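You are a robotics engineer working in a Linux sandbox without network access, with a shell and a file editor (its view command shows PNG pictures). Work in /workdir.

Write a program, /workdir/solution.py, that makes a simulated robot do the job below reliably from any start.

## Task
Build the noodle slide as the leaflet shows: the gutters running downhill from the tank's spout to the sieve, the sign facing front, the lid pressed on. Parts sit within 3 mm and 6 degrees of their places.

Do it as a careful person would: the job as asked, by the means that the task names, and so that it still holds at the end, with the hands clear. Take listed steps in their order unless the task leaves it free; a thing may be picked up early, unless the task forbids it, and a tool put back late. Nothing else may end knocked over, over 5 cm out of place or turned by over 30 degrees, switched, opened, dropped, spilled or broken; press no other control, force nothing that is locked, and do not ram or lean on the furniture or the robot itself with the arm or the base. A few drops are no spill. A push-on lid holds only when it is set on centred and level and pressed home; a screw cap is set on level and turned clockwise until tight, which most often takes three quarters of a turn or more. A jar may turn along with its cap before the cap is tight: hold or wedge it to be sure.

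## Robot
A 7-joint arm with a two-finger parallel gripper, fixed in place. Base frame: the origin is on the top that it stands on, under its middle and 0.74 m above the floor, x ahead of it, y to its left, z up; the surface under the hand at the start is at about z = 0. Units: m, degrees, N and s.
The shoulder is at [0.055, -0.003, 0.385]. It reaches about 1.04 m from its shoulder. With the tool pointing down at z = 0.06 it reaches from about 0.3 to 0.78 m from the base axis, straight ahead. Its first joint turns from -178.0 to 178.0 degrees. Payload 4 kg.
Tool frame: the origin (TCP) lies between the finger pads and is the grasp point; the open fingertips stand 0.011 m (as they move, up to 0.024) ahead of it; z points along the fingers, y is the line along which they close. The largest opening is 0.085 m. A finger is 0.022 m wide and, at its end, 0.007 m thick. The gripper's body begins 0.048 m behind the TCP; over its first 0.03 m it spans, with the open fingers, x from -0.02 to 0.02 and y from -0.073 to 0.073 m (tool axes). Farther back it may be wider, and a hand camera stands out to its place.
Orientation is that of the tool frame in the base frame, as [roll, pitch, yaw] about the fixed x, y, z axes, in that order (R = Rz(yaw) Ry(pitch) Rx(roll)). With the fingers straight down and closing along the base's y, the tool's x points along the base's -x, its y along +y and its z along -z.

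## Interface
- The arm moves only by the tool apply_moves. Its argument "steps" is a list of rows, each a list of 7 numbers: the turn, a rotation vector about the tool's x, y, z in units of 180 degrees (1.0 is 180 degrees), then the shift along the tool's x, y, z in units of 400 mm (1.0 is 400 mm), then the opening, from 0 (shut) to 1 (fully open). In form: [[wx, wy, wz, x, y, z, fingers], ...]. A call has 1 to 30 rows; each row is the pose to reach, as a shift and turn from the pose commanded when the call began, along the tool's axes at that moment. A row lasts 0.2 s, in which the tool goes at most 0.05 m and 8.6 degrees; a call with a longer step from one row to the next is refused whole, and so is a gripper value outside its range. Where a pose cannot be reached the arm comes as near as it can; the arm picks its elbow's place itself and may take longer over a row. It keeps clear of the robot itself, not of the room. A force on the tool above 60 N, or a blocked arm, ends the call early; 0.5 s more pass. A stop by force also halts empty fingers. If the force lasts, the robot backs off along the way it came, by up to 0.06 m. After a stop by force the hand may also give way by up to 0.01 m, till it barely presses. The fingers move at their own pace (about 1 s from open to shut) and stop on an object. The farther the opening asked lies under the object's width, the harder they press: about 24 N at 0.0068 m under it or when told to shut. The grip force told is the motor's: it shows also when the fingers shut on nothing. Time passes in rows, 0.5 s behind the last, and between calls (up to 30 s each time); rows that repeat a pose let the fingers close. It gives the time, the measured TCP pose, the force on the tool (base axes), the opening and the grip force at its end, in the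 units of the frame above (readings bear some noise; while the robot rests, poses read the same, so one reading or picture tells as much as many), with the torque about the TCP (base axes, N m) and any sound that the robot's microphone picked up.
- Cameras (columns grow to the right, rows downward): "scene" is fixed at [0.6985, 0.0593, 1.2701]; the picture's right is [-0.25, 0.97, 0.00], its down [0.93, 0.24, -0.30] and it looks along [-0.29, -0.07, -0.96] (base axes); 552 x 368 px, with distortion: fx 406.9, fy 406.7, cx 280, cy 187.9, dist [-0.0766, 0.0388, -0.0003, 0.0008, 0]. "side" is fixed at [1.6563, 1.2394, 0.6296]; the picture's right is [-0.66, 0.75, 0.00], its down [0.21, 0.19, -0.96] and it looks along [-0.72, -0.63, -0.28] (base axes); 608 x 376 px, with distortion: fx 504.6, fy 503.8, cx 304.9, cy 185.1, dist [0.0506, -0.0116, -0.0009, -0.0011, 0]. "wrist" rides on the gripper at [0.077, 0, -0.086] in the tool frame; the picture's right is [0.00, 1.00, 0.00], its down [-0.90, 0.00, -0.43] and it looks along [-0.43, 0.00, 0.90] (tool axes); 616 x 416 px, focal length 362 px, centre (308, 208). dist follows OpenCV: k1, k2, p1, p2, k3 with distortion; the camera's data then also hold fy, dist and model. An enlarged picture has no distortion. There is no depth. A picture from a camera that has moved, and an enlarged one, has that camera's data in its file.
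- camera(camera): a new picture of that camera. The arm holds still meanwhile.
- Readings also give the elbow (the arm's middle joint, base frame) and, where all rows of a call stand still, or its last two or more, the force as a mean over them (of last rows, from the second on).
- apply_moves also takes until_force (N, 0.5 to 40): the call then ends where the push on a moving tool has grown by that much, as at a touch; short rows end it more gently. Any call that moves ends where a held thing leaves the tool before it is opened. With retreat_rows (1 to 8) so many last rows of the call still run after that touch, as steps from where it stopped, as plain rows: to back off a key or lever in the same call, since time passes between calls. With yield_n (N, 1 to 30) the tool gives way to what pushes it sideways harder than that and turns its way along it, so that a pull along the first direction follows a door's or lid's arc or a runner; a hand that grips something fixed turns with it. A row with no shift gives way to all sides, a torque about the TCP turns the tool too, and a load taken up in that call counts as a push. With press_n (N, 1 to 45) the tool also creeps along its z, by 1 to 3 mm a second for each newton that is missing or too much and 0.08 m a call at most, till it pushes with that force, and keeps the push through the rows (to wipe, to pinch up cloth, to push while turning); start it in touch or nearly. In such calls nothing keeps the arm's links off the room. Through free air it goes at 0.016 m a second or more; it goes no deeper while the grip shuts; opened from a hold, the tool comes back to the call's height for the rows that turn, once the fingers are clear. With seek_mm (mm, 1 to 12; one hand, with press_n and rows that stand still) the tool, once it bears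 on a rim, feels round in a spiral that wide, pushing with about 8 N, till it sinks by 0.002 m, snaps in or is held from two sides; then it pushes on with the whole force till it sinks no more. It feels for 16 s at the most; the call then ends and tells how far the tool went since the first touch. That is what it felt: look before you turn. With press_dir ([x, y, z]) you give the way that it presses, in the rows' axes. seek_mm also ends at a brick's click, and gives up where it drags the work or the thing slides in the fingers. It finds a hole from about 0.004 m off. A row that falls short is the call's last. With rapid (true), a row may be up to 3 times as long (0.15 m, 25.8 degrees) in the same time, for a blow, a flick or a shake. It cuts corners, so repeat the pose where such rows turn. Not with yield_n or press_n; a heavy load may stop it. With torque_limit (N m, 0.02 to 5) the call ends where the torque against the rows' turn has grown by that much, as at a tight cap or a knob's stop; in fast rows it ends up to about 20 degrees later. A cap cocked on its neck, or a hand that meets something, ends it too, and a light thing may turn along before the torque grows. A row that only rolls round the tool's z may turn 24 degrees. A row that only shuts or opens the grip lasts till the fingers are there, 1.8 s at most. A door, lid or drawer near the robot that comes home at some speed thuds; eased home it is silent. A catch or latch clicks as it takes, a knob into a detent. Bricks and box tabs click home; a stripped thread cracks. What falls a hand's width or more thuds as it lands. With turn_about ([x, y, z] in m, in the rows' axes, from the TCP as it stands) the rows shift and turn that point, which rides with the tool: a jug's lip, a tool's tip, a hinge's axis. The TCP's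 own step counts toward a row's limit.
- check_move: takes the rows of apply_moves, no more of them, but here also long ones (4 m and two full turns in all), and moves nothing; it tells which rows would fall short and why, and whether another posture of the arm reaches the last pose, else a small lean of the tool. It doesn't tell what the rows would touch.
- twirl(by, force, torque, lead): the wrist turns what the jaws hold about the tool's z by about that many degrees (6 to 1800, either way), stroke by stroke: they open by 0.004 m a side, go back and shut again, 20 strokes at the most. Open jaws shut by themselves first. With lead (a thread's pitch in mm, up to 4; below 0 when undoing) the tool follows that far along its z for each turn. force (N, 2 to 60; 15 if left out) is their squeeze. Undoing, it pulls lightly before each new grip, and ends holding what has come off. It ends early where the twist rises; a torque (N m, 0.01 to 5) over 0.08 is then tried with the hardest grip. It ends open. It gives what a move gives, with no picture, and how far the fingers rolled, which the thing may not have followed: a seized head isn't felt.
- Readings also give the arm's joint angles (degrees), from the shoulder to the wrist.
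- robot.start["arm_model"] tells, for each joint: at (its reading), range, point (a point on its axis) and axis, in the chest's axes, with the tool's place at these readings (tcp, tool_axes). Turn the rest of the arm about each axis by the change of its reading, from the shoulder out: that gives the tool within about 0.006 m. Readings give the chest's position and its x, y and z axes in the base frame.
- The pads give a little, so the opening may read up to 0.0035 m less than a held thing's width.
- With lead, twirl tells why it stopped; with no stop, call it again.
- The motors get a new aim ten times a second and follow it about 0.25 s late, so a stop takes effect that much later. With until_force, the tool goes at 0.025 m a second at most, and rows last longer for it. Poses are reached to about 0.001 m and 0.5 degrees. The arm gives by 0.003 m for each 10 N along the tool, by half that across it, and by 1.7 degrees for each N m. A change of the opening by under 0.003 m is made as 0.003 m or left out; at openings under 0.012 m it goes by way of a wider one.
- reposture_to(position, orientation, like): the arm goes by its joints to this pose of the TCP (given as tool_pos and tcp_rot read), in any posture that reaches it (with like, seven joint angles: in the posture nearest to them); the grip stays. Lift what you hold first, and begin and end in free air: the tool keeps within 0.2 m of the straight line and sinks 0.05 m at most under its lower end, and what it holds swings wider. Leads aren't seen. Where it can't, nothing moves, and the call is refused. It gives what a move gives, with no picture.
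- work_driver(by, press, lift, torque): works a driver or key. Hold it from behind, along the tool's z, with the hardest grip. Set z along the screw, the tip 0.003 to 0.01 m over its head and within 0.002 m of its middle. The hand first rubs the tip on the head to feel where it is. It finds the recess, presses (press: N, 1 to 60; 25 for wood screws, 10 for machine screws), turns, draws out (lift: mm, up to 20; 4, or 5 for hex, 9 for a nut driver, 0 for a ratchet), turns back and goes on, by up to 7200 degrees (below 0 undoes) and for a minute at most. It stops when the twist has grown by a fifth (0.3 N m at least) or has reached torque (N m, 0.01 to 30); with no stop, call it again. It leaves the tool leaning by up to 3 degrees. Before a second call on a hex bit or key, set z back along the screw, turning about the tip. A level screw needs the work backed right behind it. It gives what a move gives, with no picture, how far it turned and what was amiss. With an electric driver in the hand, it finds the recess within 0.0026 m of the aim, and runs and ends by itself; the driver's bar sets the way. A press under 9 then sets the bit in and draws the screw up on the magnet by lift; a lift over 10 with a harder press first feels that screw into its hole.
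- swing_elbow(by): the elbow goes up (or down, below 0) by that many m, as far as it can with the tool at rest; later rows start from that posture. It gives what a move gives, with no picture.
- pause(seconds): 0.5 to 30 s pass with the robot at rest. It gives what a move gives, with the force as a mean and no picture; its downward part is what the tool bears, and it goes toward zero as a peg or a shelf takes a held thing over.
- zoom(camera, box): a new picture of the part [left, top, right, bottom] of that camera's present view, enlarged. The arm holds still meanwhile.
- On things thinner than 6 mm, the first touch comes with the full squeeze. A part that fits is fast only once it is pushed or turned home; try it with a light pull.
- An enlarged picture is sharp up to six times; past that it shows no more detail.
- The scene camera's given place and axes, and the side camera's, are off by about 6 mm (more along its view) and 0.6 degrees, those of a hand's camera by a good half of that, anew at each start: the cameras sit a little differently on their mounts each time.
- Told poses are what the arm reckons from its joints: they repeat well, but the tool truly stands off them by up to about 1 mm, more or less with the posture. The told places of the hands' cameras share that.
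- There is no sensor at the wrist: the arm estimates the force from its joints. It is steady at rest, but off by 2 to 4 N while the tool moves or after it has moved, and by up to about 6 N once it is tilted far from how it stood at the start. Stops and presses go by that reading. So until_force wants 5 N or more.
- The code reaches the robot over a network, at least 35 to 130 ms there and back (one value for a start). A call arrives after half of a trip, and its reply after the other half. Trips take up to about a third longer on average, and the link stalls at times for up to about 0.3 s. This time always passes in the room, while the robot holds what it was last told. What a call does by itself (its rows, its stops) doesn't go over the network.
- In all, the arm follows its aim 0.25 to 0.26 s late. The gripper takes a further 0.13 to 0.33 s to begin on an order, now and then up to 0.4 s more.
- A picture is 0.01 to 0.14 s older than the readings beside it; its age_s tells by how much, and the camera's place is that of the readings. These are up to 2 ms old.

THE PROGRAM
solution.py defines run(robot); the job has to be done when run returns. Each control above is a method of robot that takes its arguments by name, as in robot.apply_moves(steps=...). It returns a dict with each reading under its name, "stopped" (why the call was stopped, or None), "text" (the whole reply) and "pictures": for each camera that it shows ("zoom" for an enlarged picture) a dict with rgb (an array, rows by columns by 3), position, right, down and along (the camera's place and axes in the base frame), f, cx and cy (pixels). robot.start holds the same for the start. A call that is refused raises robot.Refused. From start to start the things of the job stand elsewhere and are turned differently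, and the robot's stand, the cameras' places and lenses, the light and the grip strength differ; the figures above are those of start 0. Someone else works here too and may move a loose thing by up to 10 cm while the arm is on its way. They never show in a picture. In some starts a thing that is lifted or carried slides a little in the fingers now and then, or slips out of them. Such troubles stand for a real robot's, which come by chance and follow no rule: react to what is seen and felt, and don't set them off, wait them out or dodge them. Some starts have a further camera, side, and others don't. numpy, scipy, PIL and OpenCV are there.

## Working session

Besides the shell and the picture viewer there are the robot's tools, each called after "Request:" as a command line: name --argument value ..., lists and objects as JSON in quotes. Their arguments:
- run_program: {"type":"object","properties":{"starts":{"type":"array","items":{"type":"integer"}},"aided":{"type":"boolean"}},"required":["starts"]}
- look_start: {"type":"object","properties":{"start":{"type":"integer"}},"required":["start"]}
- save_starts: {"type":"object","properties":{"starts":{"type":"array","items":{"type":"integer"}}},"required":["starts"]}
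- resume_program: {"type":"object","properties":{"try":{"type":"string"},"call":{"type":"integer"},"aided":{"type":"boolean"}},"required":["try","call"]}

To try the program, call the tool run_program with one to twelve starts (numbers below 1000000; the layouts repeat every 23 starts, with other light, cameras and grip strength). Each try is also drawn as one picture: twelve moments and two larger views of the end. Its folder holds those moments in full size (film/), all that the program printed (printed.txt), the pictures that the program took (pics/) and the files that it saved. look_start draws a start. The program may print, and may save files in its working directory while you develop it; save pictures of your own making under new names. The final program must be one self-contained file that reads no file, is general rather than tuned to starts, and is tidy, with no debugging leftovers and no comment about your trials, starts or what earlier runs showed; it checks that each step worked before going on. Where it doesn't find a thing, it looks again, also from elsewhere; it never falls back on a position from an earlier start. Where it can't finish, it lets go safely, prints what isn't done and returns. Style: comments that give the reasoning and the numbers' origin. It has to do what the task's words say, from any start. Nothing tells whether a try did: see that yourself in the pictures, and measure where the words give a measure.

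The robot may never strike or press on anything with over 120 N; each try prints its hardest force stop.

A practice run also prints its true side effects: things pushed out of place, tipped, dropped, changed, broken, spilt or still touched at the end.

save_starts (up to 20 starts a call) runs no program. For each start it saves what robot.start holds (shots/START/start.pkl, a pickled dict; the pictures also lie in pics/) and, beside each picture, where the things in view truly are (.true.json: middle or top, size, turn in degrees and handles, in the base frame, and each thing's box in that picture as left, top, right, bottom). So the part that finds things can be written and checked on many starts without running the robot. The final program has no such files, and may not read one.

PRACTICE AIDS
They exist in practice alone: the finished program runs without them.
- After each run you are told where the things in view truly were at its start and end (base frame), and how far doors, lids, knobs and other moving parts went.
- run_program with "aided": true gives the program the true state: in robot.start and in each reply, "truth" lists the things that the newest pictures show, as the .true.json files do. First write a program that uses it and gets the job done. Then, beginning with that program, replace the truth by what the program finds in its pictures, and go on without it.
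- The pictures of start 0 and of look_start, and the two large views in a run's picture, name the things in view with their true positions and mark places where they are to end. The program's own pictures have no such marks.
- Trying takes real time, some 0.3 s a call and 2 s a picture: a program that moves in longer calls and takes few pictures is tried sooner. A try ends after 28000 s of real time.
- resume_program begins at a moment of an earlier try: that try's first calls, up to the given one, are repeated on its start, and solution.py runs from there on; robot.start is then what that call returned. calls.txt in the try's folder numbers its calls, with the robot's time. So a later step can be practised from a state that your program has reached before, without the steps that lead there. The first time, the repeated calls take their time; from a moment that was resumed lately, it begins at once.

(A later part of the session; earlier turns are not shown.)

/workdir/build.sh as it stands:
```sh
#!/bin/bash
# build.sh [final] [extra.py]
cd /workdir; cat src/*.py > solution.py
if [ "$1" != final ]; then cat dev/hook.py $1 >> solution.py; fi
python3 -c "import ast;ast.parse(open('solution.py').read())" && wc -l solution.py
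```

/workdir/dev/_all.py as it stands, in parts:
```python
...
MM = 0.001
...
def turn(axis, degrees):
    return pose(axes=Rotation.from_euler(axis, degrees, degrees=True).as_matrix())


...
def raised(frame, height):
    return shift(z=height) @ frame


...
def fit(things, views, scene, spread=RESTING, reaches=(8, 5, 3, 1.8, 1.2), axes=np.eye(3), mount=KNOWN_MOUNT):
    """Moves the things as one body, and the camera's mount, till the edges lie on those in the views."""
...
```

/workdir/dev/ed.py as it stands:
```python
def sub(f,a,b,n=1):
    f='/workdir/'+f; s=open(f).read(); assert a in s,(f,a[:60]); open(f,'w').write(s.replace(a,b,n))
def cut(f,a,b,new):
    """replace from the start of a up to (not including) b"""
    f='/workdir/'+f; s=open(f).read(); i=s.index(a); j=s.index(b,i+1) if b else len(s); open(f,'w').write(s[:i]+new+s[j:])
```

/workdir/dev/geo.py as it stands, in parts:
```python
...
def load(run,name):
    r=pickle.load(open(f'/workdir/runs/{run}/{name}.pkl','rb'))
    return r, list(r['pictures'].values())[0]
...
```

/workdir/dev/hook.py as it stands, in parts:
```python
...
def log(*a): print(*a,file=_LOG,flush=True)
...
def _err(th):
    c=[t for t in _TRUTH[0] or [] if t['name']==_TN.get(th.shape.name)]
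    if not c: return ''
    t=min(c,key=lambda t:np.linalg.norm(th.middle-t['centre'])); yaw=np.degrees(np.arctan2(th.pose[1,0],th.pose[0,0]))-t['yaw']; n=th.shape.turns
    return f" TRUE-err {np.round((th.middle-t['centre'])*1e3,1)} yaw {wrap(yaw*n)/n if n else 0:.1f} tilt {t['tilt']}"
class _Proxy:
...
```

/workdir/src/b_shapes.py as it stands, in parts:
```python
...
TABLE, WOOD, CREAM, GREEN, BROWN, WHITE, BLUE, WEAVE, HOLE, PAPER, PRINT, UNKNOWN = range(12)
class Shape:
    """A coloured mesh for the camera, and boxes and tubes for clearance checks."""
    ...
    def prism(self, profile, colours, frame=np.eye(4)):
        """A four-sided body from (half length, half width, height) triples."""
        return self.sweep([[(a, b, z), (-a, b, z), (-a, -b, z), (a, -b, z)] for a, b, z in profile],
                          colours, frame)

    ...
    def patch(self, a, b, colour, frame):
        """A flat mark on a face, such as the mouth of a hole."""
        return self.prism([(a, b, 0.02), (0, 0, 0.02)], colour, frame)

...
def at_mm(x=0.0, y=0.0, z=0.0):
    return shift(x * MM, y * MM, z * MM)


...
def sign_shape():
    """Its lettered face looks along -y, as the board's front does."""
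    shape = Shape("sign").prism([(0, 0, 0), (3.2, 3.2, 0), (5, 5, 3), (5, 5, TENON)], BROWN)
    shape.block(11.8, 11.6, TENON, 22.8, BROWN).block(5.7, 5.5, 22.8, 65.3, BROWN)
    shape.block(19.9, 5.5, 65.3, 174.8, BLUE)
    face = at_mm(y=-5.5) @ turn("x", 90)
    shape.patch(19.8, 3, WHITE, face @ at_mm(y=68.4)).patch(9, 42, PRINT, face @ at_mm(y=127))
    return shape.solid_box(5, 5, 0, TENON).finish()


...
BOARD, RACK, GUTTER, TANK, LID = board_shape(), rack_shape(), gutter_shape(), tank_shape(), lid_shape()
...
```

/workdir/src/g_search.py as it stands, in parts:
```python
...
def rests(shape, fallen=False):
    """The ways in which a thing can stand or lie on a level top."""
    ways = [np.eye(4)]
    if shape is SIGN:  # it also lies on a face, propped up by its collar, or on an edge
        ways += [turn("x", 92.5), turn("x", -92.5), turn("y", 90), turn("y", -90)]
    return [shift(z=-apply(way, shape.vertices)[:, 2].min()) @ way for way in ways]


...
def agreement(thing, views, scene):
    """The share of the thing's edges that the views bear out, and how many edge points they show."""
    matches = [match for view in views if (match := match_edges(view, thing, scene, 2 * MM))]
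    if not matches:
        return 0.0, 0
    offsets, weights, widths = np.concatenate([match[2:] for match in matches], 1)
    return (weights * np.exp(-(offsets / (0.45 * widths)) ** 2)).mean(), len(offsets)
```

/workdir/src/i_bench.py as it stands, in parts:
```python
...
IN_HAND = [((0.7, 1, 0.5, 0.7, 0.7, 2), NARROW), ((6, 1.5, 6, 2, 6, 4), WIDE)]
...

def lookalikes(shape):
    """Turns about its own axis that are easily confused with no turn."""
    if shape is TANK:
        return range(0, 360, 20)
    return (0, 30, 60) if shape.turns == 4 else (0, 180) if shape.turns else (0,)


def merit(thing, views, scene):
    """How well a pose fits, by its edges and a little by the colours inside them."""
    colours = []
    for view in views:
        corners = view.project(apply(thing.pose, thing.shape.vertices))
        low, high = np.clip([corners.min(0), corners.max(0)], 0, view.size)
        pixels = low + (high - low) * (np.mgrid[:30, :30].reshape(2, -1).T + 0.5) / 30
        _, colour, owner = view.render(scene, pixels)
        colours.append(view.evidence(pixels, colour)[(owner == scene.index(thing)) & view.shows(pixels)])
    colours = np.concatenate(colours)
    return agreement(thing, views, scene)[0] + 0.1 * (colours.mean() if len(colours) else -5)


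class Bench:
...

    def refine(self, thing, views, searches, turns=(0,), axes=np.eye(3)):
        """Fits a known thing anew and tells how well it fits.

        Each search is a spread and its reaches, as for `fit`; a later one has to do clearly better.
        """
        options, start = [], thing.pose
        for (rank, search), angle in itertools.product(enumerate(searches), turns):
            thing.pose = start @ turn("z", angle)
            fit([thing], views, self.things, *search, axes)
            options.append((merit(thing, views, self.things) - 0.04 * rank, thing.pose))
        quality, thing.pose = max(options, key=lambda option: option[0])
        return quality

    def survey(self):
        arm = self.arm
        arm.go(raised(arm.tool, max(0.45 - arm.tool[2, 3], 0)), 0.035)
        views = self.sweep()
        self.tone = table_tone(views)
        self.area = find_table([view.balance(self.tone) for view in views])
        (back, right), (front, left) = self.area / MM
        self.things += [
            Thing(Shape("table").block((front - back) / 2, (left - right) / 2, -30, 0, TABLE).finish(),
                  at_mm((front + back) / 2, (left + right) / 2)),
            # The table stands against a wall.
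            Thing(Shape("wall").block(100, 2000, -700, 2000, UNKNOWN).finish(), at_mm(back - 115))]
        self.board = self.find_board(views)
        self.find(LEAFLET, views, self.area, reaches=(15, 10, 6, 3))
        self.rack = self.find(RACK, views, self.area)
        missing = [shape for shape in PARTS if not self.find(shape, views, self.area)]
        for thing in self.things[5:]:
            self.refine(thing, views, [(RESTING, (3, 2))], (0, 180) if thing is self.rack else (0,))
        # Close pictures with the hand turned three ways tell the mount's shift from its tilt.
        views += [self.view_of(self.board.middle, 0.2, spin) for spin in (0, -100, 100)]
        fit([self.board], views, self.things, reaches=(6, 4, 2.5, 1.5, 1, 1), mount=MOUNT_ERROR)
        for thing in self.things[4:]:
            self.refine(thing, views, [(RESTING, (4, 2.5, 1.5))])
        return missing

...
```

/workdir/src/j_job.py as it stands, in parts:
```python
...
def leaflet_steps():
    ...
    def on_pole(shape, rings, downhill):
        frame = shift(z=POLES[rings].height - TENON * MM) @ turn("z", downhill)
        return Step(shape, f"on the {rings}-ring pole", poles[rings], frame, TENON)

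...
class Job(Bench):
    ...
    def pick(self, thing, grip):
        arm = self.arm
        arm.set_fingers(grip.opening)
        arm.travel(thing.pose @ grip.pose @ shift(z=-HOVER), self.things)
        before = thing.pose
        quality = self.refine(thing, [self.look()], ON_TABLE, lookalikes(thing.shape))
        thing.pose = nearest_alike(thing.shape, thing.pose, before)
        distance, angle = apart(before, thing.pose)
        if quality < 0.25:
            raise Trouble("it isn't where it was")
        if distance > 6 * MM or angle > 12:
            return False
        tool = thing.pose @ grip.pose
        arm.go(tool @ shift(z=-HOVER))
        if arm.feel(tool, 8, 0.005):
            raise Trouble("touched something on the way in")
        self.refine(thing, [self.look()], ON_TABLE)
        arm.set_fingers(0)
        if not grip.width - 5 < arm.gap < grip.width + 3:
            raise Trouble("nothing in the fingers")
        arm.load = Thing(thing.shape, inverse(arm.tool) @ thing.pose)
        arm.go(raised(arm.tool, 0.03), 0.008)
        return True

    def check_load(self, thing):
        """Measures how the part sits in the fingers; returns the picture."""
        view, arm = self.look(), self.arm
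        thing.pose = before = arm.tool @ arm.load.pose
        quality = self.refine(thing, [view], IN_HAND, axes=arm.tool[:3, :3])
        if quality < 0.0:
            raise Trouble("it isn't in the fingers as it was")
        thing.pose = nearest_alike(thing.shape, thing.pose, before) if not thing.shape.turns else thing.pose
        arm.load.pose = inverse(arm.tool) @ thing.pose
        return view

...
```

View /workdir/runs/014_start1/film.png

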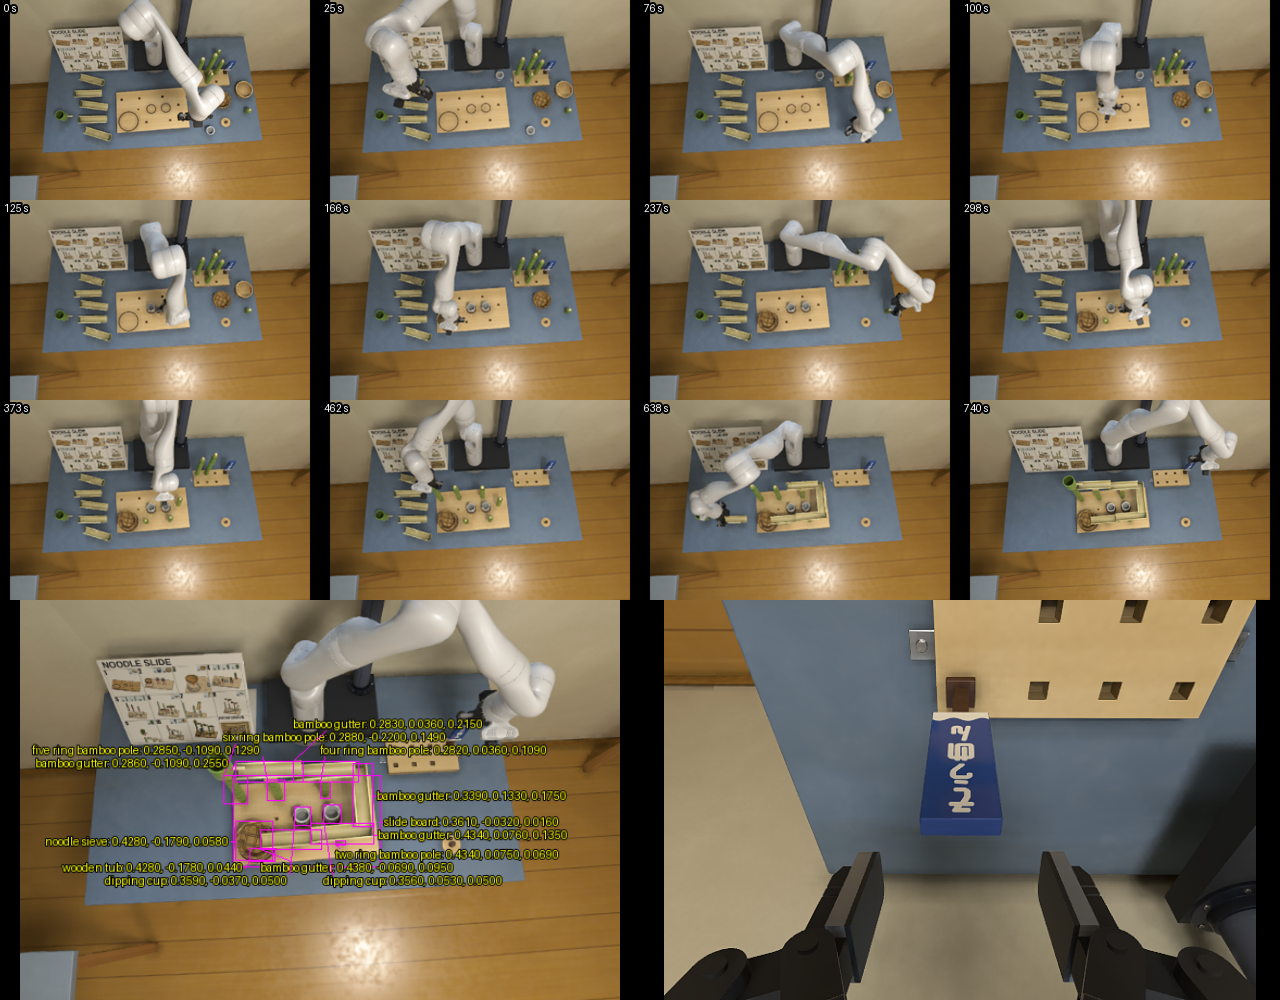

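```bash
cd /workdir && cat > dev/brief.py <<'E'
import sys,glob,re
"""brief.py run [from-step-index [to]]: compact log"""
f=sorted(glob.glob(f'/workdir/runs/{sys.argv[1]}*'))[0]; L=open(f+'/log.txt').read().split('\n')
a=int(sys.argv[2]) if len(sys.argv)>2 else 0; b=int(sys.argv[3]) if len(sys.argv)>3 else 99
k=0; n=0; out=[]
for l in L:
    m=re.match(r'  #(\d+)',l)
    if m: n=int(m.group(1)); continue
    if l.startswith('STEP'): k+=1
    if l.startswith('Traceback'): break
    if not a<=k<=b or l.startswith(('   at','   find')): continue
    l=re.sub(r'-?\d+\.\d+',lambda m:m.group(0) if abs(float(m.group(0)))>=.25 else '0',l); l=re.sub(r' +',' ',l).replace('[ ','[').replace(' ]',']').replace('refine ','').replace('TRUE-err','T').replace(' yaw 0 tilt 0','').replace('[0 0 0 | 0 0 0]','=')
    if l.startswith('STEP'): out.append(f'\n{k} #{n}'+l[4:])
    elif l.startswith((' PUT',' PICK','!!')): out.append(f'\n #{n}'+l)
    else: out.append(';'+l)
print(''.join(out))
E
python3 dev/brief.py 014 3 | sed 's/-ring pole//g' | cut -c1-620
```

```text
3 #75 tub in its ring cpu 23
 #75 PICK tub [264.8 560.7 0.7 | 0 0 -1.3] opening 19 polar [75.02 0.6 0 0 0 -1.28]; tub q=0.39 [0.3 -0.6 0 | 0 0 -0.4] T [-0.9 0 0.7]; feel False left [-0.8 0 0 | 0 0 0]; tub q=0.34 [0 0.3 0 | 0 0 0] T [-1.1 0.5 0.6]
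 #84 PUT tub polar [-18.44 0.4 0 -0. 0 4.77]; tub q=0.38 [-1.2 0 0 | 0 0 -0.5] T [-0. 0. 0]; tub q=0 [-1.9 -1.5 -8.3 | -2.4 4.2 -5.0] T [-0.7 -0.8 6.] yaw 0 tilt 1; board [-0.4 0 0.8 | 0 0 0] agree 0.77 319; tub q=0.52 [2.5 2.3 -5.3 | 3.3 -4.3 -4.2] T [-0. 0 -0.] yaw 0 tilt 6; board = agree 0.78 269; tub q=0.59 [0 0 0 | 0 0 0.4] T [0.4 -0. 0]; board = agree 0.78 321; feel True left [0.5 0 6.4 | 0 0 0]; tub q=0.55 [-0.6 0 0.3 | 0 0 0] T [-0.3 0 0.]
4 #100 sieve in the tub cpu 25
 #100 PICK sieve [324.1 408.8 0.7 | 0 0 -1.2] opening 18 polar [63.44 0.49 0 0 0 -4.65]; sieve q=0.72 [0.5 0 0 | 0 0 0.4] T [-0.5 0.9 0.9]; feel False left [0 -0.5 0 | 0 0 0]; sieve q=0.63 [0 0 0 | 0 0 0.6] T [-0.5 0.9 0.6]
 #110 PUT sieve polar [-18.22 0.4 0 0 0.31 4.34]; sieve q=0.66 [-1.6 -1.5 0 | 0 0 -0.4] T [0 0.9 0.3]; sieve q=0.56 [0 0 0 | 0 0 -0.7] T [0.8 0.4 0.9]; board = agree 0.75 338; sieve q=0.54 [0 0 0 | 0 0 -1.1] T [0.6 0.4 0.9]; board [-0.3 0 0 | 0 0 0] agree 0.76 341; feel True left [0.6 0 6.8 | 0 0 0]; sieve q=0.68 [1.0 0 0.8 | 0 -0.3 1.1] T [0.6 0.7 0.9]
5 #123 1 in its hole cpu 29
 #123 PICK 1 [407.3 558.2 0 | 0 0 42.9] opening 47 polar [58.1 0.66 0 0 0. 14.8]; 1 q=0.77 [0.4 -0.4 0 | 0 0 2.0] T [-0.3 0.8 -0.3]; feel False left [0 0 -0.9 | 0 -0.3 0]; 1 q=0.42 [0 0 0 | 0 0 0.4] T [-0.5 0.8 -0.4] yaw 0.4 tilt 0
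 #133 PUT 1 polar [-10.56 0.39 0 0 0 -48.14]; 1 q=0.25 [0 -0.4 0 | 0 0 0.3] T [-0.7 0 -0.3] yaw 0.7 tilt 0; 1 q=0.26 [0 0 0 | -0.3 0 -0.4] T [-0.6 0.9 0.3] yaw 0.3 tilt 0; board = agree 0.88 175; 1 q=0.27 = T [-0. 0.8 0]; board [0.3 0 0 | 0 0 0] agree 0.91 139; feel True left [0 0.5 6.1 | 0 0 0]; 1 q=0.75 [0 0.4 0 | 0 0 0] T [0 0.4 0]
6 #148 2 in its hole cpu 30
 #148 PICK 2 [27.1 410.7 0 | 0 0 -13.2] opening 47 polar [94.56 0.41 0 0 -0. -2.78]; 2 q=0.72 [-0.5 -0.3 0 | 0 0 -3.4] T [-0.3 -0.6 -0.4] yaw -0.6 tilt 0; feel False left [-0.7 0 0 | 0 0 0]; 2 q=0.55 = T [0 -0.6 -0.3] yaw -0.5 tilt 0
 #159 PUT 2 polar [11.18 0.38 0 0 0 5.06]; 2 q=0.42 [0 0.3 0 | 0 -0.5 0] T [-0.6 0.5 0.8] yaw -0.4 tilt 1; 2 q=0.61 [0 0 0.3 | 0 0 0] T [0.5 0 0] yaw 0.4 tilt 0; board [0 -0.3 0 | 0 0 0] agree 0.86 206; 2 q=0.57 = T [0.3 0.5 1.1] yaw 0.4 tilt 0; board [0 0.4 0 | 0 0 0] agree 0.87 191; feel True left [0 0 6.4 | 0 0 0]; 2 q=0.73 [0.5 -0.3 1.0 | 0 0 0] T [0.8 0. 0.7] yaw 0.6 tilt 0
7 #172 3 in its hole cpu 32
 #172 PICK 3 [199.3 330.4 7.3 | 0 0 1.4] opening 47 polar [63.02 0.44 0 4.68 15.32 -16.58]; 3 q=0.78 [0.4 0.3 0 | 0 0 -0.9] T [0 0.7 0] yaw 0.6 tilt 0; feel False left [0 0 0.7 | 0 0 0]; 3 q=0.53 = T [0 0.5 -0.] yaw 0.7 tilt 0
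 #181 PUT 3 polar [29.89 0.39 0 -4.45 15.41 16.55]; 3 q=0.44 = T [0 0 0] yaw 0.9 tilt 0; 3 q=0.42 [0 0 0 | 0 0 0.7] T [0 0.6 0.3] yaw 1.3 tilt 0; board = agree 0.79 210; 3 q=0.41 [0 0 0 | 0 0 -0.6] T [0.4 1. 0] yaw 0.7 tilt 0; board = agree 0.78 178; feel True left [0.7 0.3 7.1 | 0 0 0]; 3 q=0.77 [1.1 0 1.0 | 0 0 0] T [0.3 0 0] yaw 0.4 tilt 0
8 #195 4 in its hole cpu 34
 #195 PICK 4 [140.0 390.4 7.2 | 0 0 -0.8] opening 47 polar [80.41 0.48 0 -2.5 15.74 8.79]; 4 q=0.69 = T [0 0.4 0] yaw -0.6 tilt 0; feel False left [0 -0.7 0 | 0 0 0]; 4 q=0.46 [0 0 0 | 0 0 0.6] T [-0.3 0.4 -0.3]
 #204 PUT 4 polar [7.51 0.31 0 1.41 15.95 -5.97]; 4 q=0.50 [0 1.0 0 | 0.3 0 0] T [-0.4 1.2 0.5]; 4 q=0.49 [-1.3 0 0.3 | 0 0.7 1.2] T [0.5 0 1.] yaw -5.2 tilt 1; board [0 0 -0.3 | 0 0 0] agree 0.90 87; 4 q=0.55 [0 0 0 | 0 0 1.9] T [0.3 -0.6 1.1] yaw -3.6 tilt 0; board [0 -0.5 0 | 0 0 0] agree 0.95 85; 4 q=0.60 [0 0 0 | 0 0 1.7] T [0.4 0 0.8] yaw -1.9 tilt 0; board = agree 0.96 86; feel True left [0 0 7.2 | 0 0 -0.3]; 4 q=0.82 [1.1 0 1.0 | 0 0 0.9] T [1. 0.3 0.3] yaw -0.7 tilt 0
9 #219 5 in its hole cpu 35
 #219 PICK 5 [140.0 270.0 7.2 | 0 0 2.3] opening 47 polar [73.53 0.28 0 0 0 -11.23]; 5 q=0.73 [0.3 0.4 0 | 0 0 -2.1] T [0 0.3 0]; feel False left [0 0 -0.3 | 0 0 0]; 5 q=0.59 [-0.3 0.5 0 | 0 0 0] T [-0. 0.6 -0.] yaw 0.4 tilt 0
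 #228 PUT 5 polar [-25.84 0.25 0 0 0 -2.78]; 5 q=0.48 [0 0 0.3 | 0 0 0] T [-0.4 0.8 0.4] yaw 0.4 tilt 0; 5 q=0.57 [0 0 0 | 0 0 -0.5] T [1. 0.5 0.9]; board [-0.3 0 -0.3 | 0 0 0] agree 0.71 177; 5 q=0.52 = T [0.7 0.5 1.4] yaw -0.6 tilt 0; board = agree 0.74 183; feel True left [0.3 0.5 7.6 | 0 0 0]; 5 q=0.69 [0.6 1.8 1.0 | 0.3 0 0] T [0.7 1.2 0] yaw 0.4 tilt 0
10 #241 6 in its hole cpu 37
 #241 PICK 6 [140.3 330.7 7.5 | 0 0 0.9] opening 47 polar [76.4 0.34 0.26 0 0 -0.55]; 6 q=0.74 [0 0.3 0 | 0 0 0] T [0 0.6 0] yaw 1.0 tilt 0; feel False left =; 6 q=0.54 [-0.5 -0.3 0 | 0 0 -0.8] T [0 0.4 0.] yaw 0.3 tilt 0
 #251 PUT 6 polar [-44.46 0.32 0.26 0 0 30.86]; 6 q=0.42 [-0.4 0.5 0 | 0 0 -0.5] T [0. 0.7 0.4]; 6 q=0.58 = T [0 0.6 0.9] yaw 0.3 tilt 0; board [0 0.3 0.4 | 0 0 0] agree 0.76 152; 6 q=0.58 = T [0.4 0.6 0] yaw -0.4 tilt 1; board = agree 0.73 153; feel True left [0.5 0 7.7 | 0 -0.3 0]; 6 q=0.68 [0.7 1.3 1.4 | 0 0 0] T [0.6 0.3 0] yaw -0.5 tilt 0
11 #264 gutter on the 1 cpu 39
 #264 PICK gutter [147.5 -414.8 0.5 | 0 0 -109.9] opening 58 polar [-78.83 0.43 0 0 0 -31.09]; gutter q=0.89 [0 0.4 0.3 | 0 0 0] T [0 0.6 0.7]; feel False left [0.5 0.3 0 | 0 -0.3 0]; gutter q=0.93 = T [0 0.6 0.9]
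 #274 PUT gutter polar [-12.4 0.38 0 0.28 -0.44 -76.25]; gutter q=0.88 [0.4 0 0 | 0 0 0.4] T [1. 0 0.9] yaw 0.4 tilt 0; gutter q=0.87 = T [0 0 1.1] yaw 0.4 tilt 1; board [0.4 -0.4 0.4 | 0 0 0] agree 0.71 109; gutter q=0.83 = T [-0.7 0 0.9] yaw 0.4 tilt 1; board [0 0.3 0 | 0 0 0] agree 0.77 105; feel True left [0 -0.4 6.6 | 0 0 0.3]; gutter q=0.89 [0.4 0 0 | 0 0 -0.3] T [-0.3 0 0.9]
12 #287 gutter on the 2 cpu 40
 #287 PICK gutter [320.5 -391.5 0.3 | 0 0 80.3] opening 58 polar [-57.3 0.48 0 0 0 -42.44]; gutter q=0.77 [0 0 0.3 | 0 0 0] T [0.3 0.6 0.5] yaw 0.3 tilt 0; feel False left [0.4 0 0.4 | 0 0 0]; gutter q=0.71 [0 0 0.3 | 0 0 0] T [0.3 0.5 0.7]
 #296 PUT gutter polar [12.97 0.38 0 0 -0.41 78.61]; gutter q=0.67 = T [0. 0.9 0.9]; gutter q=0.82 = T [0 0 0] yaw 0.3 tilt 1; board [0 0 -0.4 | -0.3 0 0] agree 0.62 74; gutter q=0.81 = T [0.6 0.5 1.1]; board = agree 0.60 75; feel True left [0 0 6.3 | 0 0 0]; gutter q=0.81 [0 -0.3 0 | 0 0 0] T [0 0 0.8]
13 #311 gutter on the 3 cpu 42
 #311 PICK gutter [496.2 -366.0 0.6 | 0 0 -109.3] opening 58 polar [-41.05 0.57 0 0 0 -68.22]; gutter q=0.88 = T [0.3 0.9 0.7]; feel False left =; gutter q=0.86 = T [0.4 0.9 0.9]
 #321 PUT gutter polar [24.63 0.32 0 0 0 -23.37]; gutter q=0.87 = T [0.7 0 0.7] yaw -0.4 tilt 0; gutter q=0.86 = T [-0.4 0.5 0.5]; board [0 0.3 0 | 0 0 0] agree 0.68 89; gutter q=0.86 = T [-0. 0.4 0.3]; board [0.4 -0.3 0 | 0 0 0] agree 0.69 93; feel True left [0 0 6.7 | 0 0 0]; gutter q=0.90 [0 0 1.1 | 0 0 0] T [0.4 0.3 1.]
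14 #334 gutter on the 4 cpu 44
 #334 PICK gutter [240.1 -432.2 0.5 | 0 0 90.0] opening 58 polar [-67.85 0.48 0 0 0 -22.2]; gutter q=0.81 [0 0 0.3 | 0 0 0] T [0 0 0.6]; feel False left [0.7 -0.6 0 | 0.3 0 0]; gutter q=0.69 [0 0 0.5 | 0 0 0] T [0 -0.3 1.1]
 #344 PUT gutter polar [6.93 0 0 -0.27 0 -94.51]; gutter q=0.69 [0.8 0.8 0 | 0 0 0] T [0. -0.3 0.9]; gutter q=0.82 = T [0 0.6 0.7] yaw 0.5 tilt 1; board = agree 0.69 58; gutter q=0.82 = T [0.5 0.4 0.9] yaw 0.5 tilt 0; board [0.3 0.3 0 | 0 0 0] agree 0.74 64; feel True left [0.4 0 6.3 | 0 0 0]; gutter q=0.88 [-0.7 -0.5 0 | 0 0 0] T [-0.3 -0.3 1.] yaw 0.5 tilt 0
15 #357 gutter on the 5 cpu 45
 #357 PICK gutter [407.3 -396.3 0.3 | 0 0 89.3] opening 58 polar [-49.62 0.54 0 0. 0. -41.09]; gutter q=0.83 [0 0 0.3 | 0 0 0] T [0.4 1. 0.5]; feel False left [-0.8 -0.4 0.3 | 0 0 0]; gutter q=0.74 [-0.4 0 0.4 | 0 0 0] T [0 0.8 0.9]
 #366 PUT gutter polar [-27.79 0.26 0.28 0 0 -60.71]; gutter q=0.66 [-0.3 0 0 | 0 0 0] T [0.6 0 0.6]; gutter q=0.83 = T [-0.3 0.3 0.8] yaw -0.4 tilt 0; board [-0.8 -1.2 -0.3 | 0 0 0] agree 0.74 58; gutter q=0.84 = T [0.7 0.3 1.3]; board [0.4 0.4 0 | 0 0 0] agree 0.76 60; feel True left [0.3 0.3 6.3 | 0 0 0]; gutter q=0.83 [0 -0.4 0.4 | 0 0 0] T [0 -0.3 1.1] yaw 0.3 tilt 0
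16 #379 tank on the 6 cpu 47
 #379 PICK tank [378.0 -582.7 0 | 0 0 90.9] opening 74 polar [-61.39 0.66 0 0 0 107.24]; tank q=0.61 [-0.4 0 0 | 0 0 0.3] ; feel False left [0.7 0.3 -0.8 | -0.3 0 0]; tank q=0.71 = 
 #389 PUT tank polar [-43.9 0.31 0.34 0 0 90.26]; tank q=0.54 [0 -1.0 0 | 0 0 0] ; tank q=0.69 = ; board [-1.6 0.5 0.3 | 0 0 0.4] agree 0.83 53; tank q=0.65 = ; board [0.3 0 0 | 0 0 0] agree 0.87 54; feel True left [0 -0.6 5.0 | 0 0 0]; tank q=0.65 [0 -0.9 -0.9 | 0 0.4 -0.3] 
17 #402 sign in its hole cpu 53
 #402 PICK sign [139.6 455.2 7.4 | 0 0 89.2] opening 58 polar [70.38 0.48 0 14.2 4.74 -71.12]; sign q=0.69 [0.3 0 0 | 0 0.3 -179.1] 
 #407 PICK sign [140.0 455.3 7.4 | 0 0 -89.8] opening 58 polar [90.33 0.45 0 -15.03 0 89.85]; sign q=0.70 [0 0 0 | 0 0 -179.9] 
 #411 PICK sign [139.7 455.3 7.4 | 0 0 90.2] opening 58 polar [70.45 0.48 0 14.09 5.03 -70.2]; sign q=0.70 [0 0 0 | 0 0 179.9] 
 #415!! TROUBLE in do it keeps moving
```

```bash
cd /workdir/dev && export OMP_NUM_THREADS=1 OPENBLAS_NUM_THREADS=1 && python3 rep.py a 014 407 411 89 92 205 209 && python3 rep.py a 014 | cut -c1-900
```

```text
[4, 7, 10, 13, 16, 19, 22, 25, 29, 34, 37, 40, 45, 47, 52, 56, 59, 62, 68, 70, 75, 79, 82, 85, 92, 94, 96, 100, 105, 108, 111, 116, 118, 123, 128, 131, 134, 141, 143, 148, 154, 157, 160, 165, 167, 172, 176, 179, 182, 187, 190, 195, 199, 202, 205, 210, 212, 214, 219, 223, 226, 229, 234, 236, 241, 246, 249, 252, 257, 259, 264, 269, 272, 275, 280, 282, 287, 291, 294, 297, 304, 306, 311, 316, 319, 322, 327, 329, 334, 339, 342, 345, 350, 352, 357, 361, 364, 367, 372, 374, 379, 384, 387, 390, 395, 397, 402, 407, 411, 415]
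```

View /workdir/view/a.png

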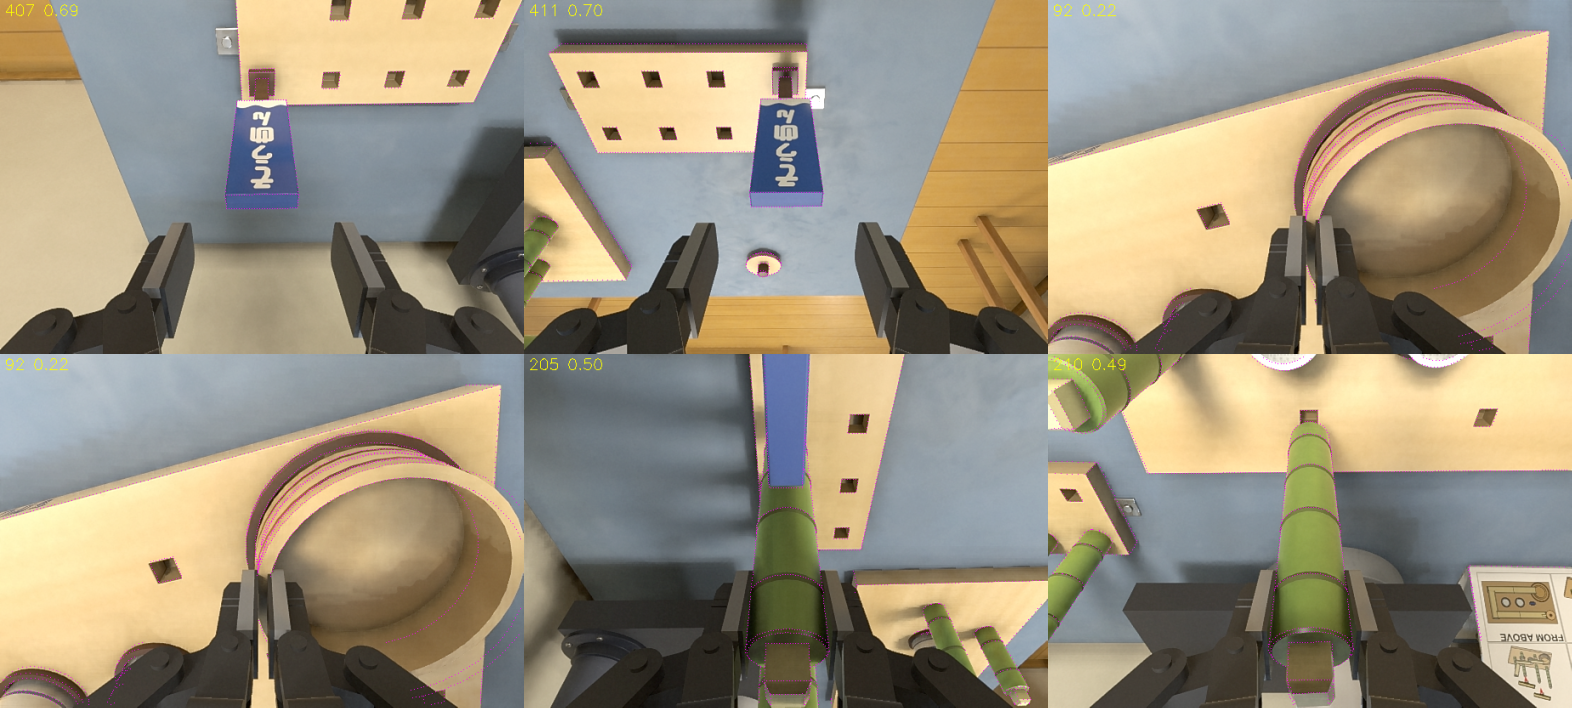

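```bash
cd /workdir/dev && python3 - <<'E'
from ed import *
sub('src/b_shapes.py','''    """Its lettered face looks along -y, as the board's front does."""
    shape = Shape("sign").prism(''','''    """Its two faces are lettered alike and look along y, as the board's front does."""
    shape = Shape("sign", turns=2).prism(''')
sub('src/b_shapes.py','''    face = at_mm(y=-5.5) @ turn("x", 90)
    shape.patch(19.8, 3, WHITE, face @ at_mm(y=68.4)).patch(9, 42, PRINT, face @ at_mm(y=127))
''','''    for side in (0, 180):
        face = turn("z", side) @ at_mm(y=-5.5) @ turn("x", 90)
        shape.patch(19.8, 3, WHITE, face @ at_mm(y=68.4)).patch(9, 42, PRINT, face @ at_mm(y=127))
''')
sub('src/g_search.py','''[turn("x", 92.5), turn("x", -92.5), turn("y", 90), turn("y", -90)]''','''[turn("x", 92.5), turn("y", 90)]''')
sub('src/i_bench.py','''    return (0, 30, 60) if shape.turns == 4 else (0, 180) if shape.turns else (0,)''','''    return {1: (0, 180), 4: (0, 30, 60)}.get(shape.turns, (0,))''')
cut('src/i_bench.py','    def refine(','    def survey','''    def refine(self, thing, views, searches, guesses=(), axes=np.eye(3)):
        """Fits a known thing anew, from its pose or from the best of some guesses; tells how well.

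        Each search is a spread and its reaches, as for `fit`; a later one has to do clearly better.
        """
        options = []
        for (rank, search), guess in itertools.product(enumerate(searches), guesses or [thing.pose]):
            thing.pose = guess
            fit([thing], views, self.things, *search, axes)
            options.append((merit(thing, views, self.things) - 0.04 * rank, thing.pose))
        thing.pose = max(options, key=lambda option: option[0])[1]
        return agreement(thing, views, self.things)[0]

''')
cut('src/i_bench.py','def lookalikes','def merit','''def lookalikes(thing):
    """Its pose, and those turned about its axis that are easily confused with it."""
    angles = {1: (0, 180), 4: (0, 30, 60)}.get(thing.shape.turns, (0,))
    return [thing.pose @ turn("z", angle) for angle in (range(0, 360, 20) if thing.shape is TANK else angles)]


''')
sub('src/i_bench.py','(0, 180) if thing is self.rack else (0,))','lookalikes(thing) if thing is self.rack else ())')
sub('src/j_job.py','lookalikes(thing.shape))','lookalikes(thing))')
sub('src/j_job.py','''        if quality < 0.0:
''','''        if quality < 0.5:  # it may have slid far down, or swung about the line between the pads
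            guesses = [raised(arm.tool @ turn("y", pitch) @ arm.load.pose, -drop * MM)
                       for drop in (0, 7, 14, 21, 28) for pitch in (0, -10, 10)]
            quality = self.refine(thing, [view], IN_HAND[1:], [thing.pose, *guesses], arm.tool[:3, :3])
        if quality < 0.25:
''')
E
cd .. && ./build.sh
```

```text
1373 solution.py
```

Request:
run_program --starts '[0,2,3,4]' --aided true

```text
start 0: the program ran to its end; ended at 437 s after 230 calls; force stops 0; side effects: none; picture: runs/015_start0/film.png
truly, at the start (base frame, m): slide board middle [0.314, -0.067, 0.016], turned 85.0 degrees; one ring bamboo pole middle [0.202, 0.496, 0.038], turned 119.0 degrees; two ring bamboo pole middle [-0.024, 0.459, 0.058], turned 28.0 degrees; three ring bamboo pole middle [0.2, 0.33, 0.085], turned 90.0 degrees; four ring bamboo pole middle [0.14, 0.39, 0.105], turned 90.0 degrees; five ring bamboo pole middle [0.14, 0.27, 0.125], turned 90.0 degrees; six ring bamboo pole middle [0.14, 0.33, 0.145], turned 90.0 degrees; bamboo gutter middle [0.546, -0.498, 0.024], turned -102.0 degrees; bamboo gutter middle [0.425, -0.448, 0.024], turned 86.0 degrees; bamboo gutter middle [0.345, -0.426, 0.024], turned 90.0 degrees; bamboo gutter middle [0.261, -0.408, 0.024], turned 76.0 degrees; bamboo gutter middle [0.158, -0.41, 0.024], turned 91.0 degrees; wooden tub middle [0.318, 0.254, 0.018], turned 75.0 degrees; noodle sieve middle [0.309, 0.44, 0.018], turned -7.0 degrees; dipping cup middle [0.509, 0.145, 0.024], turned 45.0 degrees; dipping cup middle [0.519, 0.273, 0.024], turned 122.0 degrees
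truly, at the end (base frame, m): slide board middle [0.314, -0.067, 0.016], turned 85.0 degrees; one ring bamboo pole middle [0.386, -0.113, 0.049], turned -4.0 degrees; two ring bamboo pole middle [0.397, 0.032, 0.069], turned -95.0 degrees; three ring bamboo pole middle [0.309, 0.099, 0.089], turned 86.0 degrees; four ring bamboo pole middle [0.242, 0.009, 0.109], turned -5.0 degrees; five ring bamboo pole middle [0.454, 0.203, 0.048], turned 82.0 degrees; six ring bamboo pole middle [0.14, 0.33, 0.145], turned 90.0 degrees; bamboo gutter middle [0.546, -0.498, 0.024], turned -102.0 degrees; bamboo gutter middle [0.425, -0.448, 0.024], turned 86.0 degrees; bamboo gutter middle [0.345, -0.426, 0.024], turned 90.0 degrees; bamboo gutter middle [0.261, -0.408, 0.024], turned 76.0 degrees; bamboo gutter middle [0.158, -0.41, 0.024], turned 91.0 degrees; wooden tub middle [0.365, -0.22, 0.044], turned -7.0 degrees; noodle sieve middle [0.365, -0.219, 0.058], turned -115.0 degrees; dipping cup middle [0.318, 0.018, 0.05], turned 28.0 degrees; dipping cup middle [0.311, -0.072, 0.05], turned 82.0 degrees
trouble 230 travel stopped in row 10: the held thing left the tool; the commanded pose is now the measured one
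EXC 230 Trouble('stopped in row 10: the held thing left the tool; the commanded pose is now the measured one')
calls 230 cpu 53

start 2: the program ran to its end; ended at 495 s after 270 calls; force stops 0; side effects: ns pole5 is still touched; picture: runs/015_start2/film.png
truly, at the start (base frame, m): slide board middle [0.303, -0.044, 0.016], turned 81.0 degrees; one ring bamboo pole middle [-0.004, 0.436, 0.038], turned -50.0 degrees; two ring bamboo pole middle [0.499, 0.353, 0.058], turned 176.0 degrees; three ring bamboo pole middle [0.2, 0.33, 0.085], turned 90.0 degrees; four ring bamboo pole middle [0.14, 0.39, 0.105], turned 90.0 degrees; five ring bamboo pole middle [0.14, 0.27, 0.125], turned 90.0 degrees; six ring bamboo pole middle [0.14, 0.33, 0.145], turned 90.0 degrees; bamboo gutter middle [0.534, -0.391, 0.024], turned 87.0 degrees; bamboo gutter middle [0.416, -0.404, 0.024], turned 84.0 degrees; bamboo gutter middle [0.34, -0.43, 0.024], turned 90.0 degrees; bamboo gutter middle [0.261, -0.382, 0.024], turned 89.0 degrees; bamboo gutter middle [0.151, -0.394, 0.024], turned 90.0 degrees; wooden tub middle [0.304, 0.299, 0.018], turned 100.0 degrees; noodle sieve middle [0.332, 0.463, 0.018], turned 101.0 degrees; dipping cup middle [0.52, -0.058, 0.024], turned -86.0 degrees; dipping cup middle [0.486, 0.243, 0.024], turned 147.0 degrees
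truly, at the end (base frame, m): slide board middle [0.303, -0.044, 0.016], turned 81.0 degrees; one ring bamboo pole middle [0.371, -0.095, 0.049], turned 171.0 degrees; two ring bamboo pole middle [0.393, 0.048, 0.069], turned 171.0 degrees; three ring bamboo pole middle [0.31, 0.122, 0.089], turned 80.0 degrees; four ring bamboo pole middle [0.237, 0.037, 0.109], turned -9.0 degrees; five ring bamboo pole middle [0.214, -0.106, 0.129], turned -8.0 degrees; six ring bamboo pole middle [0.196, -0.217, 0.167], turned -9.0 degrees; bamboo gutter middle [0.534, -0.391, 0.024], turned 87.0 degrees; bamboo gutter middle [0.416, -0.404, 0.024], turned 84.0 degrees; bamboo gutter middle [0.34, -0.43, 0.024], turned 90.0 degrees; bamboo gutter middle [0.261, -0.382, 0.024], turned 89.0 degrees; bamboo gutter middle [0.151, -0.394, 0.024], turned 90.0 degrees; wooden tub middle [0.343, -0.2, 0.044], turned 16.0 degrees; noodle sieve middle [0.343, -0.2, 0.058], turned 19.0 degrees; dipping cup middle [0.299, -0.049, 0.05], turned -84.0 degrees; dipping cup middle [0.313, 0.041, 0.05], turned 119.0 degrees
trouble 270 put it doesn't go in
EXC 270 Trouble("it doesn't go in")
calls 270 cpu 52

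start 3: the program ran to its end; ended at 707 s after 396 calls; force stops 0; side effects: none; picture: runs/015_start3/film.png
truly, at the start (base frame, m): slide board middle [0.363, -0.06, 0.016], turned -96.0 degrees; one ring bamboo pole middle [0.231, 0.588, 0.038], turned -88.0 degrees; two ring bamboo pole middle [0.034, 0.409, 0.058], turned 174.0 degrees; three ring bamboo pole middle [0.2, 0.33, 0.085], turned 90.0 degrees; four ring bamboo pole middle [0.14, 0.39, 0.105], turned 90.0 degrees; five ring bamboo pole middle [0.14, 0.27, 0.125], turned 90.0 degrees; six ring bamboo pole middle [0.14, 0.33, 0.145], turned 90.0 degrees; bamboo gutter middle [0.488, -0.416, 0.024], turned 105.0 degrees; bamboo gutter middle [0.39, -0.401, 0.024], turned 93.0 degrees; bamboo gutter middle [0.314, -0.426, 0.024], turned 94.0 degrees; bamboo gutter middle [0.231, -0.411, 0.024], turned 95.0 degrees; bamboo gutter middle [0.14, -0.385, 0.024], turned 90.0 degrees; wooden tub middle [0.328, 0.295, 0.018], turned 26.0 degrees; noodle sieve middle [0.294, 0.475, 0.018], turned 101.0 degrees; dipping cup middle [0.453, 0.341, 0.024], turned 137.0 degrees; dipping cup middle [0.4, 0.456, 0.024], turned -7.0 degrees
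truly, at the end (base frame, m): slide board middle [0.363, -0.06, 0.016], turned -96.0 degrees; one ring bamboo pole middle [0.293, -0.012, 0.049], turned 174.0 degrees; two ring bamboo pole middle [0.277, -0.157, 0.069], turned 83.0 degrees; three ring bamboo pole middle [0.363, -0.226, 0.089], turned -6.0 degrees; four ring bamboo pole middle [0.433, -0.138, 0.109], turned -6.0 degrees; five ring bamboo pole middle [0.449, 0.006, 0.129], turned -6.0 degrees; six ring bamboo pole middle [0.461, 0.117, 0.149], turned -6.0 degrees; bamboo gutter middle [0.364, -0.226, 0.175], turned 174.0 degrees; bamboo gutter middle [0.449, 0.007, 0.255], turned -96.0 degrees; bamboo gutter middle [0.433, -0.137, 0.215], turned -96.0 degrees; bamboo gutter middle [0.277, -0.158, 0.135], turned 83.0 degrees; bamboo gutter middle [0.293, -0.014, 0.095], turned 84.0 degrees; wooden tub middle [0.316, 0.094, 0.044], turned -8.0 degrees; noodle sieve middle [0.316, 0.094, 0.058], turned 50.0 degrees; dipping cup middle [0.366, -0.056, 0.05], turned 96.0 degrees; dipping cup middle [0.357, -0.145, 0.05], turned -66.0 degrees
trouble 396 do no grip
EXC 396 Trouble('no grip')
calls 396 cpu 55

start 4: the program ran to its end; ended at 478 s after 265 calls; force stops 0; side effects: ns pole5 is still touched; picture: runs/015_start4/film.png
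truly, at the start (base frame, m): slide board middle [0.325, -0.049, 0.016], turned 101.0 degrees; one ring bamboo pole middle [0.034, 0.548, 0.038], turned 162.0 degrees; two ring bamboo pole middle [0.351, 0.544, 0.058], turned -40.0 degrees; three ring bamboo pole middle [0.2, 0.33, 0.085], turned 90.0 degrees; four ring bamboo pole middle [0.14, 0.39, 0.105], turned 90.0 degrees; five ring bamboo pole middle [0.14, 0.27, 0.125], turned 90.0 degrees; six ring bamboo pole middle [0.14, 0.33, 0.145], turned 90.0 degrees; bamboo gutter middle [0.495, -0.48, 0.024], turned -83.0 degrees; bamboo gutter middle [0.396, -0.424, 0.024], turned 83.0 degrees; bamboo gutter middle [0.308, -0.392, 0.024], turned 93.0 degrees; bamboo gutter middle [0.237, -0.397, 0.024], turned 88.0 degrees; bamboo gutter middle [0.166, -0.417, 0.024], turned -95.0 degrees; wooden tub middle [0.405, 0.267, 0.018], turned 93.0 degrees; noodle sieve middle [0.335, 0.412, 0.018], turned 112.0 degrees; dipping cup middle [0.531, 0.241, 0.024], turned 58.0 degrees; dipping cup middle [0.236, 0.542, 0.024], turned 28.0 degrees
truly, at the end (base frame, m): slide board middle [0.325, -0.049, 0.016], turned 101.0 degrees; one ring bamboo pole middle [0.407, -0.074, 0.049], turned 11.0 degrees; two ring bamboo pole middle [0.379, 0.068, 0.069], turned -79.0 degrees; three ring bamboo pole middle [0.276, 0.109, 0.089], turned 100.0 degrees; four ring bamboo pole middle [0.236, 0.004, 0.109], turned 11.0 degrees; five ring bamboo pole middle [0.263, -0.138, 0.129], turned 11.0 degrees; six ring bamboo pole middle [0.283, -0.249, 0.166], turned 12.0 degrees; bamboo gutter middle [0.495, -0.48, 0.024], turned -83.0 degrees; bamboo gutter middle [0.396, -0.424, 0.024], turned 83.0 degrees; bamboo gutter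 middle [0.308, -0.392, 0.024], turned 93.0 degrees; bamboo gutter middle [0.237, -0.397, 0.024], turned 88.0 degrees; bamboo gutter middle [0.166, -0.417, 0.024], turned -95.0 degrees; wooden tub middle [0.415, -0.183, 0.044], turned 30.0 degrees; noodle sieve middle [0.415, -0.183, 0.058], turned 32.0 degrees; dipping cup middle [0.306, 0.034, 0.05], turned 41.0 degrees; dipping cup middle [0.323, -0.055, 0.05], turned -64.0 degrees
trouble 265 put it doesn't go in
EXC 265 Trouble("it doesn't go in")
calls 265 cpu 50
```

```bash
cd /workdir/dev && export OMP_NUM_THREADS=1 OPENBLAS_NUM_THREADS=1 && python3 brief.py 015_start0 9 | cut -c1-700; grep -E '^  #2(2[5-9]|30) t' ../runs/015_start0/log.txt | cut -c1-200; python3 brief.py 015_start2 10 | sed 's/-ring pole//g' | cut -c1-1300;  python3 brief.py 015_start4 10 | sed 's/-ring pole//g'| cut -c1-1300; ls ../runs/015_start0/film; python3 - <<'E'
from rep import *
import glob
f=sorted(glob.glob('../runs/015_start0/film/*'))
a=cv2.imread('../runs/015_start0/film.png')[600:]; cv2.imwrite('../view/a.png',a)
E
```

```text
9 #218 5-ring pole in its hole cpu 52
 #218 PICK 5-ring pole [139.8 270.2 7.1 | 0 0 1.8] opening 47 polar [73.55 0.28 0 0 0 -11.72]; 5-ring pole q=0.73 [0.3 0.4 0 | 0 0 -1.6] T [0 0.5 -0.3]; feel False left =; 5-ring pole q=0.65 = T [0.3 0.6 0]
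 #227 PUT 5-ring pole polar [-38.24 0 0 0 0 3.74]; 5-ring pole q=0.61 [0 0.3 0.3 | 0 0 0] T [0 1.1 0.]
 #230!! TROUBLE in travel stopped in row 10: the held thing left the tool; the commanded pose is now the measured one
  #226 t=429.4 n=3  [0.1401, 0.2706, 0.2179] F [-0.1, 0.3, 2.1] gap 0.0288 q [ 44  19 -36 131  19  35 -34]  
  #227 t=431.2 n=6  [0.14, 0.2709, 0.2478] F [0.1, -0.1, -0.1] gap 0.0288 q [ 40  15 -39 128  14  41 -28]  
  #229 t=433.6 n=6  [0.14, 0.2706, 0.3681] F [-0.3, -0.7, -1.6] gap 0.0288 q [ 32   0 -41 114   0  66 -13]  
  #230 t=436.4 n=20  [0.3663, 0.1247, 0.3676] F [-1.6, 0.7, -0.2] gap 0.0 q [ 11   6 -12 108   1  66  -6] stopped in row 10: the held thing left t heard: thud

10 #241 6 in its hole cpu 50
 #241 PICK 6 [140.6 330.9 7.3 | 0 0 0.6] opening 47 polar [76.47 0.34 0.26 0 0 -30.87]; 6 q=0.78 [0.4 0 0 | 0 0 0] T [0.6 0.4 0] yaw 0.6 tilt 0; feel False left [0.7 0 -0.8 | 0 0 0]; 6 q=0.84 [0 0 0 | 0 0 -0.6] T [0.8 0.4 0]
 #250 PUT 6 polar [-57.73 0.25 0.26 0 0 4.04]; 6 q=0.69 [0 -0.3 0 | 0 0 0] T [0.3 0.7 0.3]; 6 q=0.63 [-0.6 -0.3 -2.5 | 0 0 0] T [0 -0.7 0.8] yaw -0.4 tilt 0; board [0 -0.4 0 | 0 0 0] agree 0.62 179; 6 q=0.61 = T [0.5 -0.9 0.3] yaw -0.4 tilt 0; board = agree 0.58 170; feel True left [0.6 0 8.8 | 0 0 0]; 6 q=0.63 [0.5 0 0 | 0 0 0] T [0.7 0. 0.8] yaw 0.4 tilt 0; board [0.5 0.7 0 | 0 0 0] agree 0.61 173; feel True left [0.5 -0.4 9.0 | 0 0 0]; 6 q=0.62 = T [1. 0 0.7] yaw 0.5 tilt 0; board = agree 0.60 176; feel True left [0.6 -0.9 8.8 | 0 0 -0.3]
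 #270!! TROUBLE in put it doesn't go in

10 #237 6 in its hole cpu 48
 #237 PICK 6 [140.2 329.9 7.1 | 0 0 94.0] opening 47 polar [76.4 0.34 0.26 0 0 -27.44]; 6 q=0.76 [0.5 0 0 | 0 0 -2.9] T [0.3 0 -0.3] yaw 1.1 tilt 0; feel False left [0 0 0.3 | 0 0 0]; 6 q=0.79 [0 -0.5 0 | 0 0 -0.7] T [0.3 -0.4 -0.3] yaw 0.4 tilt 0
 #246 PUT 6 polar [-48.37 0.34 0.26 0 0 14.34]; 6 q=0.71 [0 -0.3 0 | 0 0 0] T [0 0 0.9]; 6 q=0.65 [0.4 0.6 0 | 0 0 -0.7] T [0 0 0.9] yaw -0.6 tilt 0; board [0.8 0.3 0 | 0 0 0] agree 0.55 161; 6 q=0.64 = T [0.4 0 0.3] yaw -0.3 tilt 0; board [0.3 0 0 | 0 0 0] agree 0.55 167; feel True left [0.4 -0.4 9.5 | 0 0 0]; 6 q=0.65 [0.9 0 0 | 0 0 0] T [0 0.6 0.5] yaw -0.9 tilt 1; board [-0.4 0 0 | 0 0 0] agree 0.57 156; feel True left [0 0 9.8 | 0 0 0]; 6 q=0.63 [0.4 0 0 | 0 0 0] T [-0. 0.4 0.5] yaw -1.0 tilt 1; board = agree 0.50 156; feel True left [0.5 0 9.8 | 0 0 0]
 #265!! TROUBLE in put it doesn't go in
00_0s.png
01_23s.png
02_60s.png
03_83s.png
04_106s.png
05_128s.png
06_162s.png
07_195s.png
08_246s.png
09_303s.png
10_362s.png
11_437s.png
```

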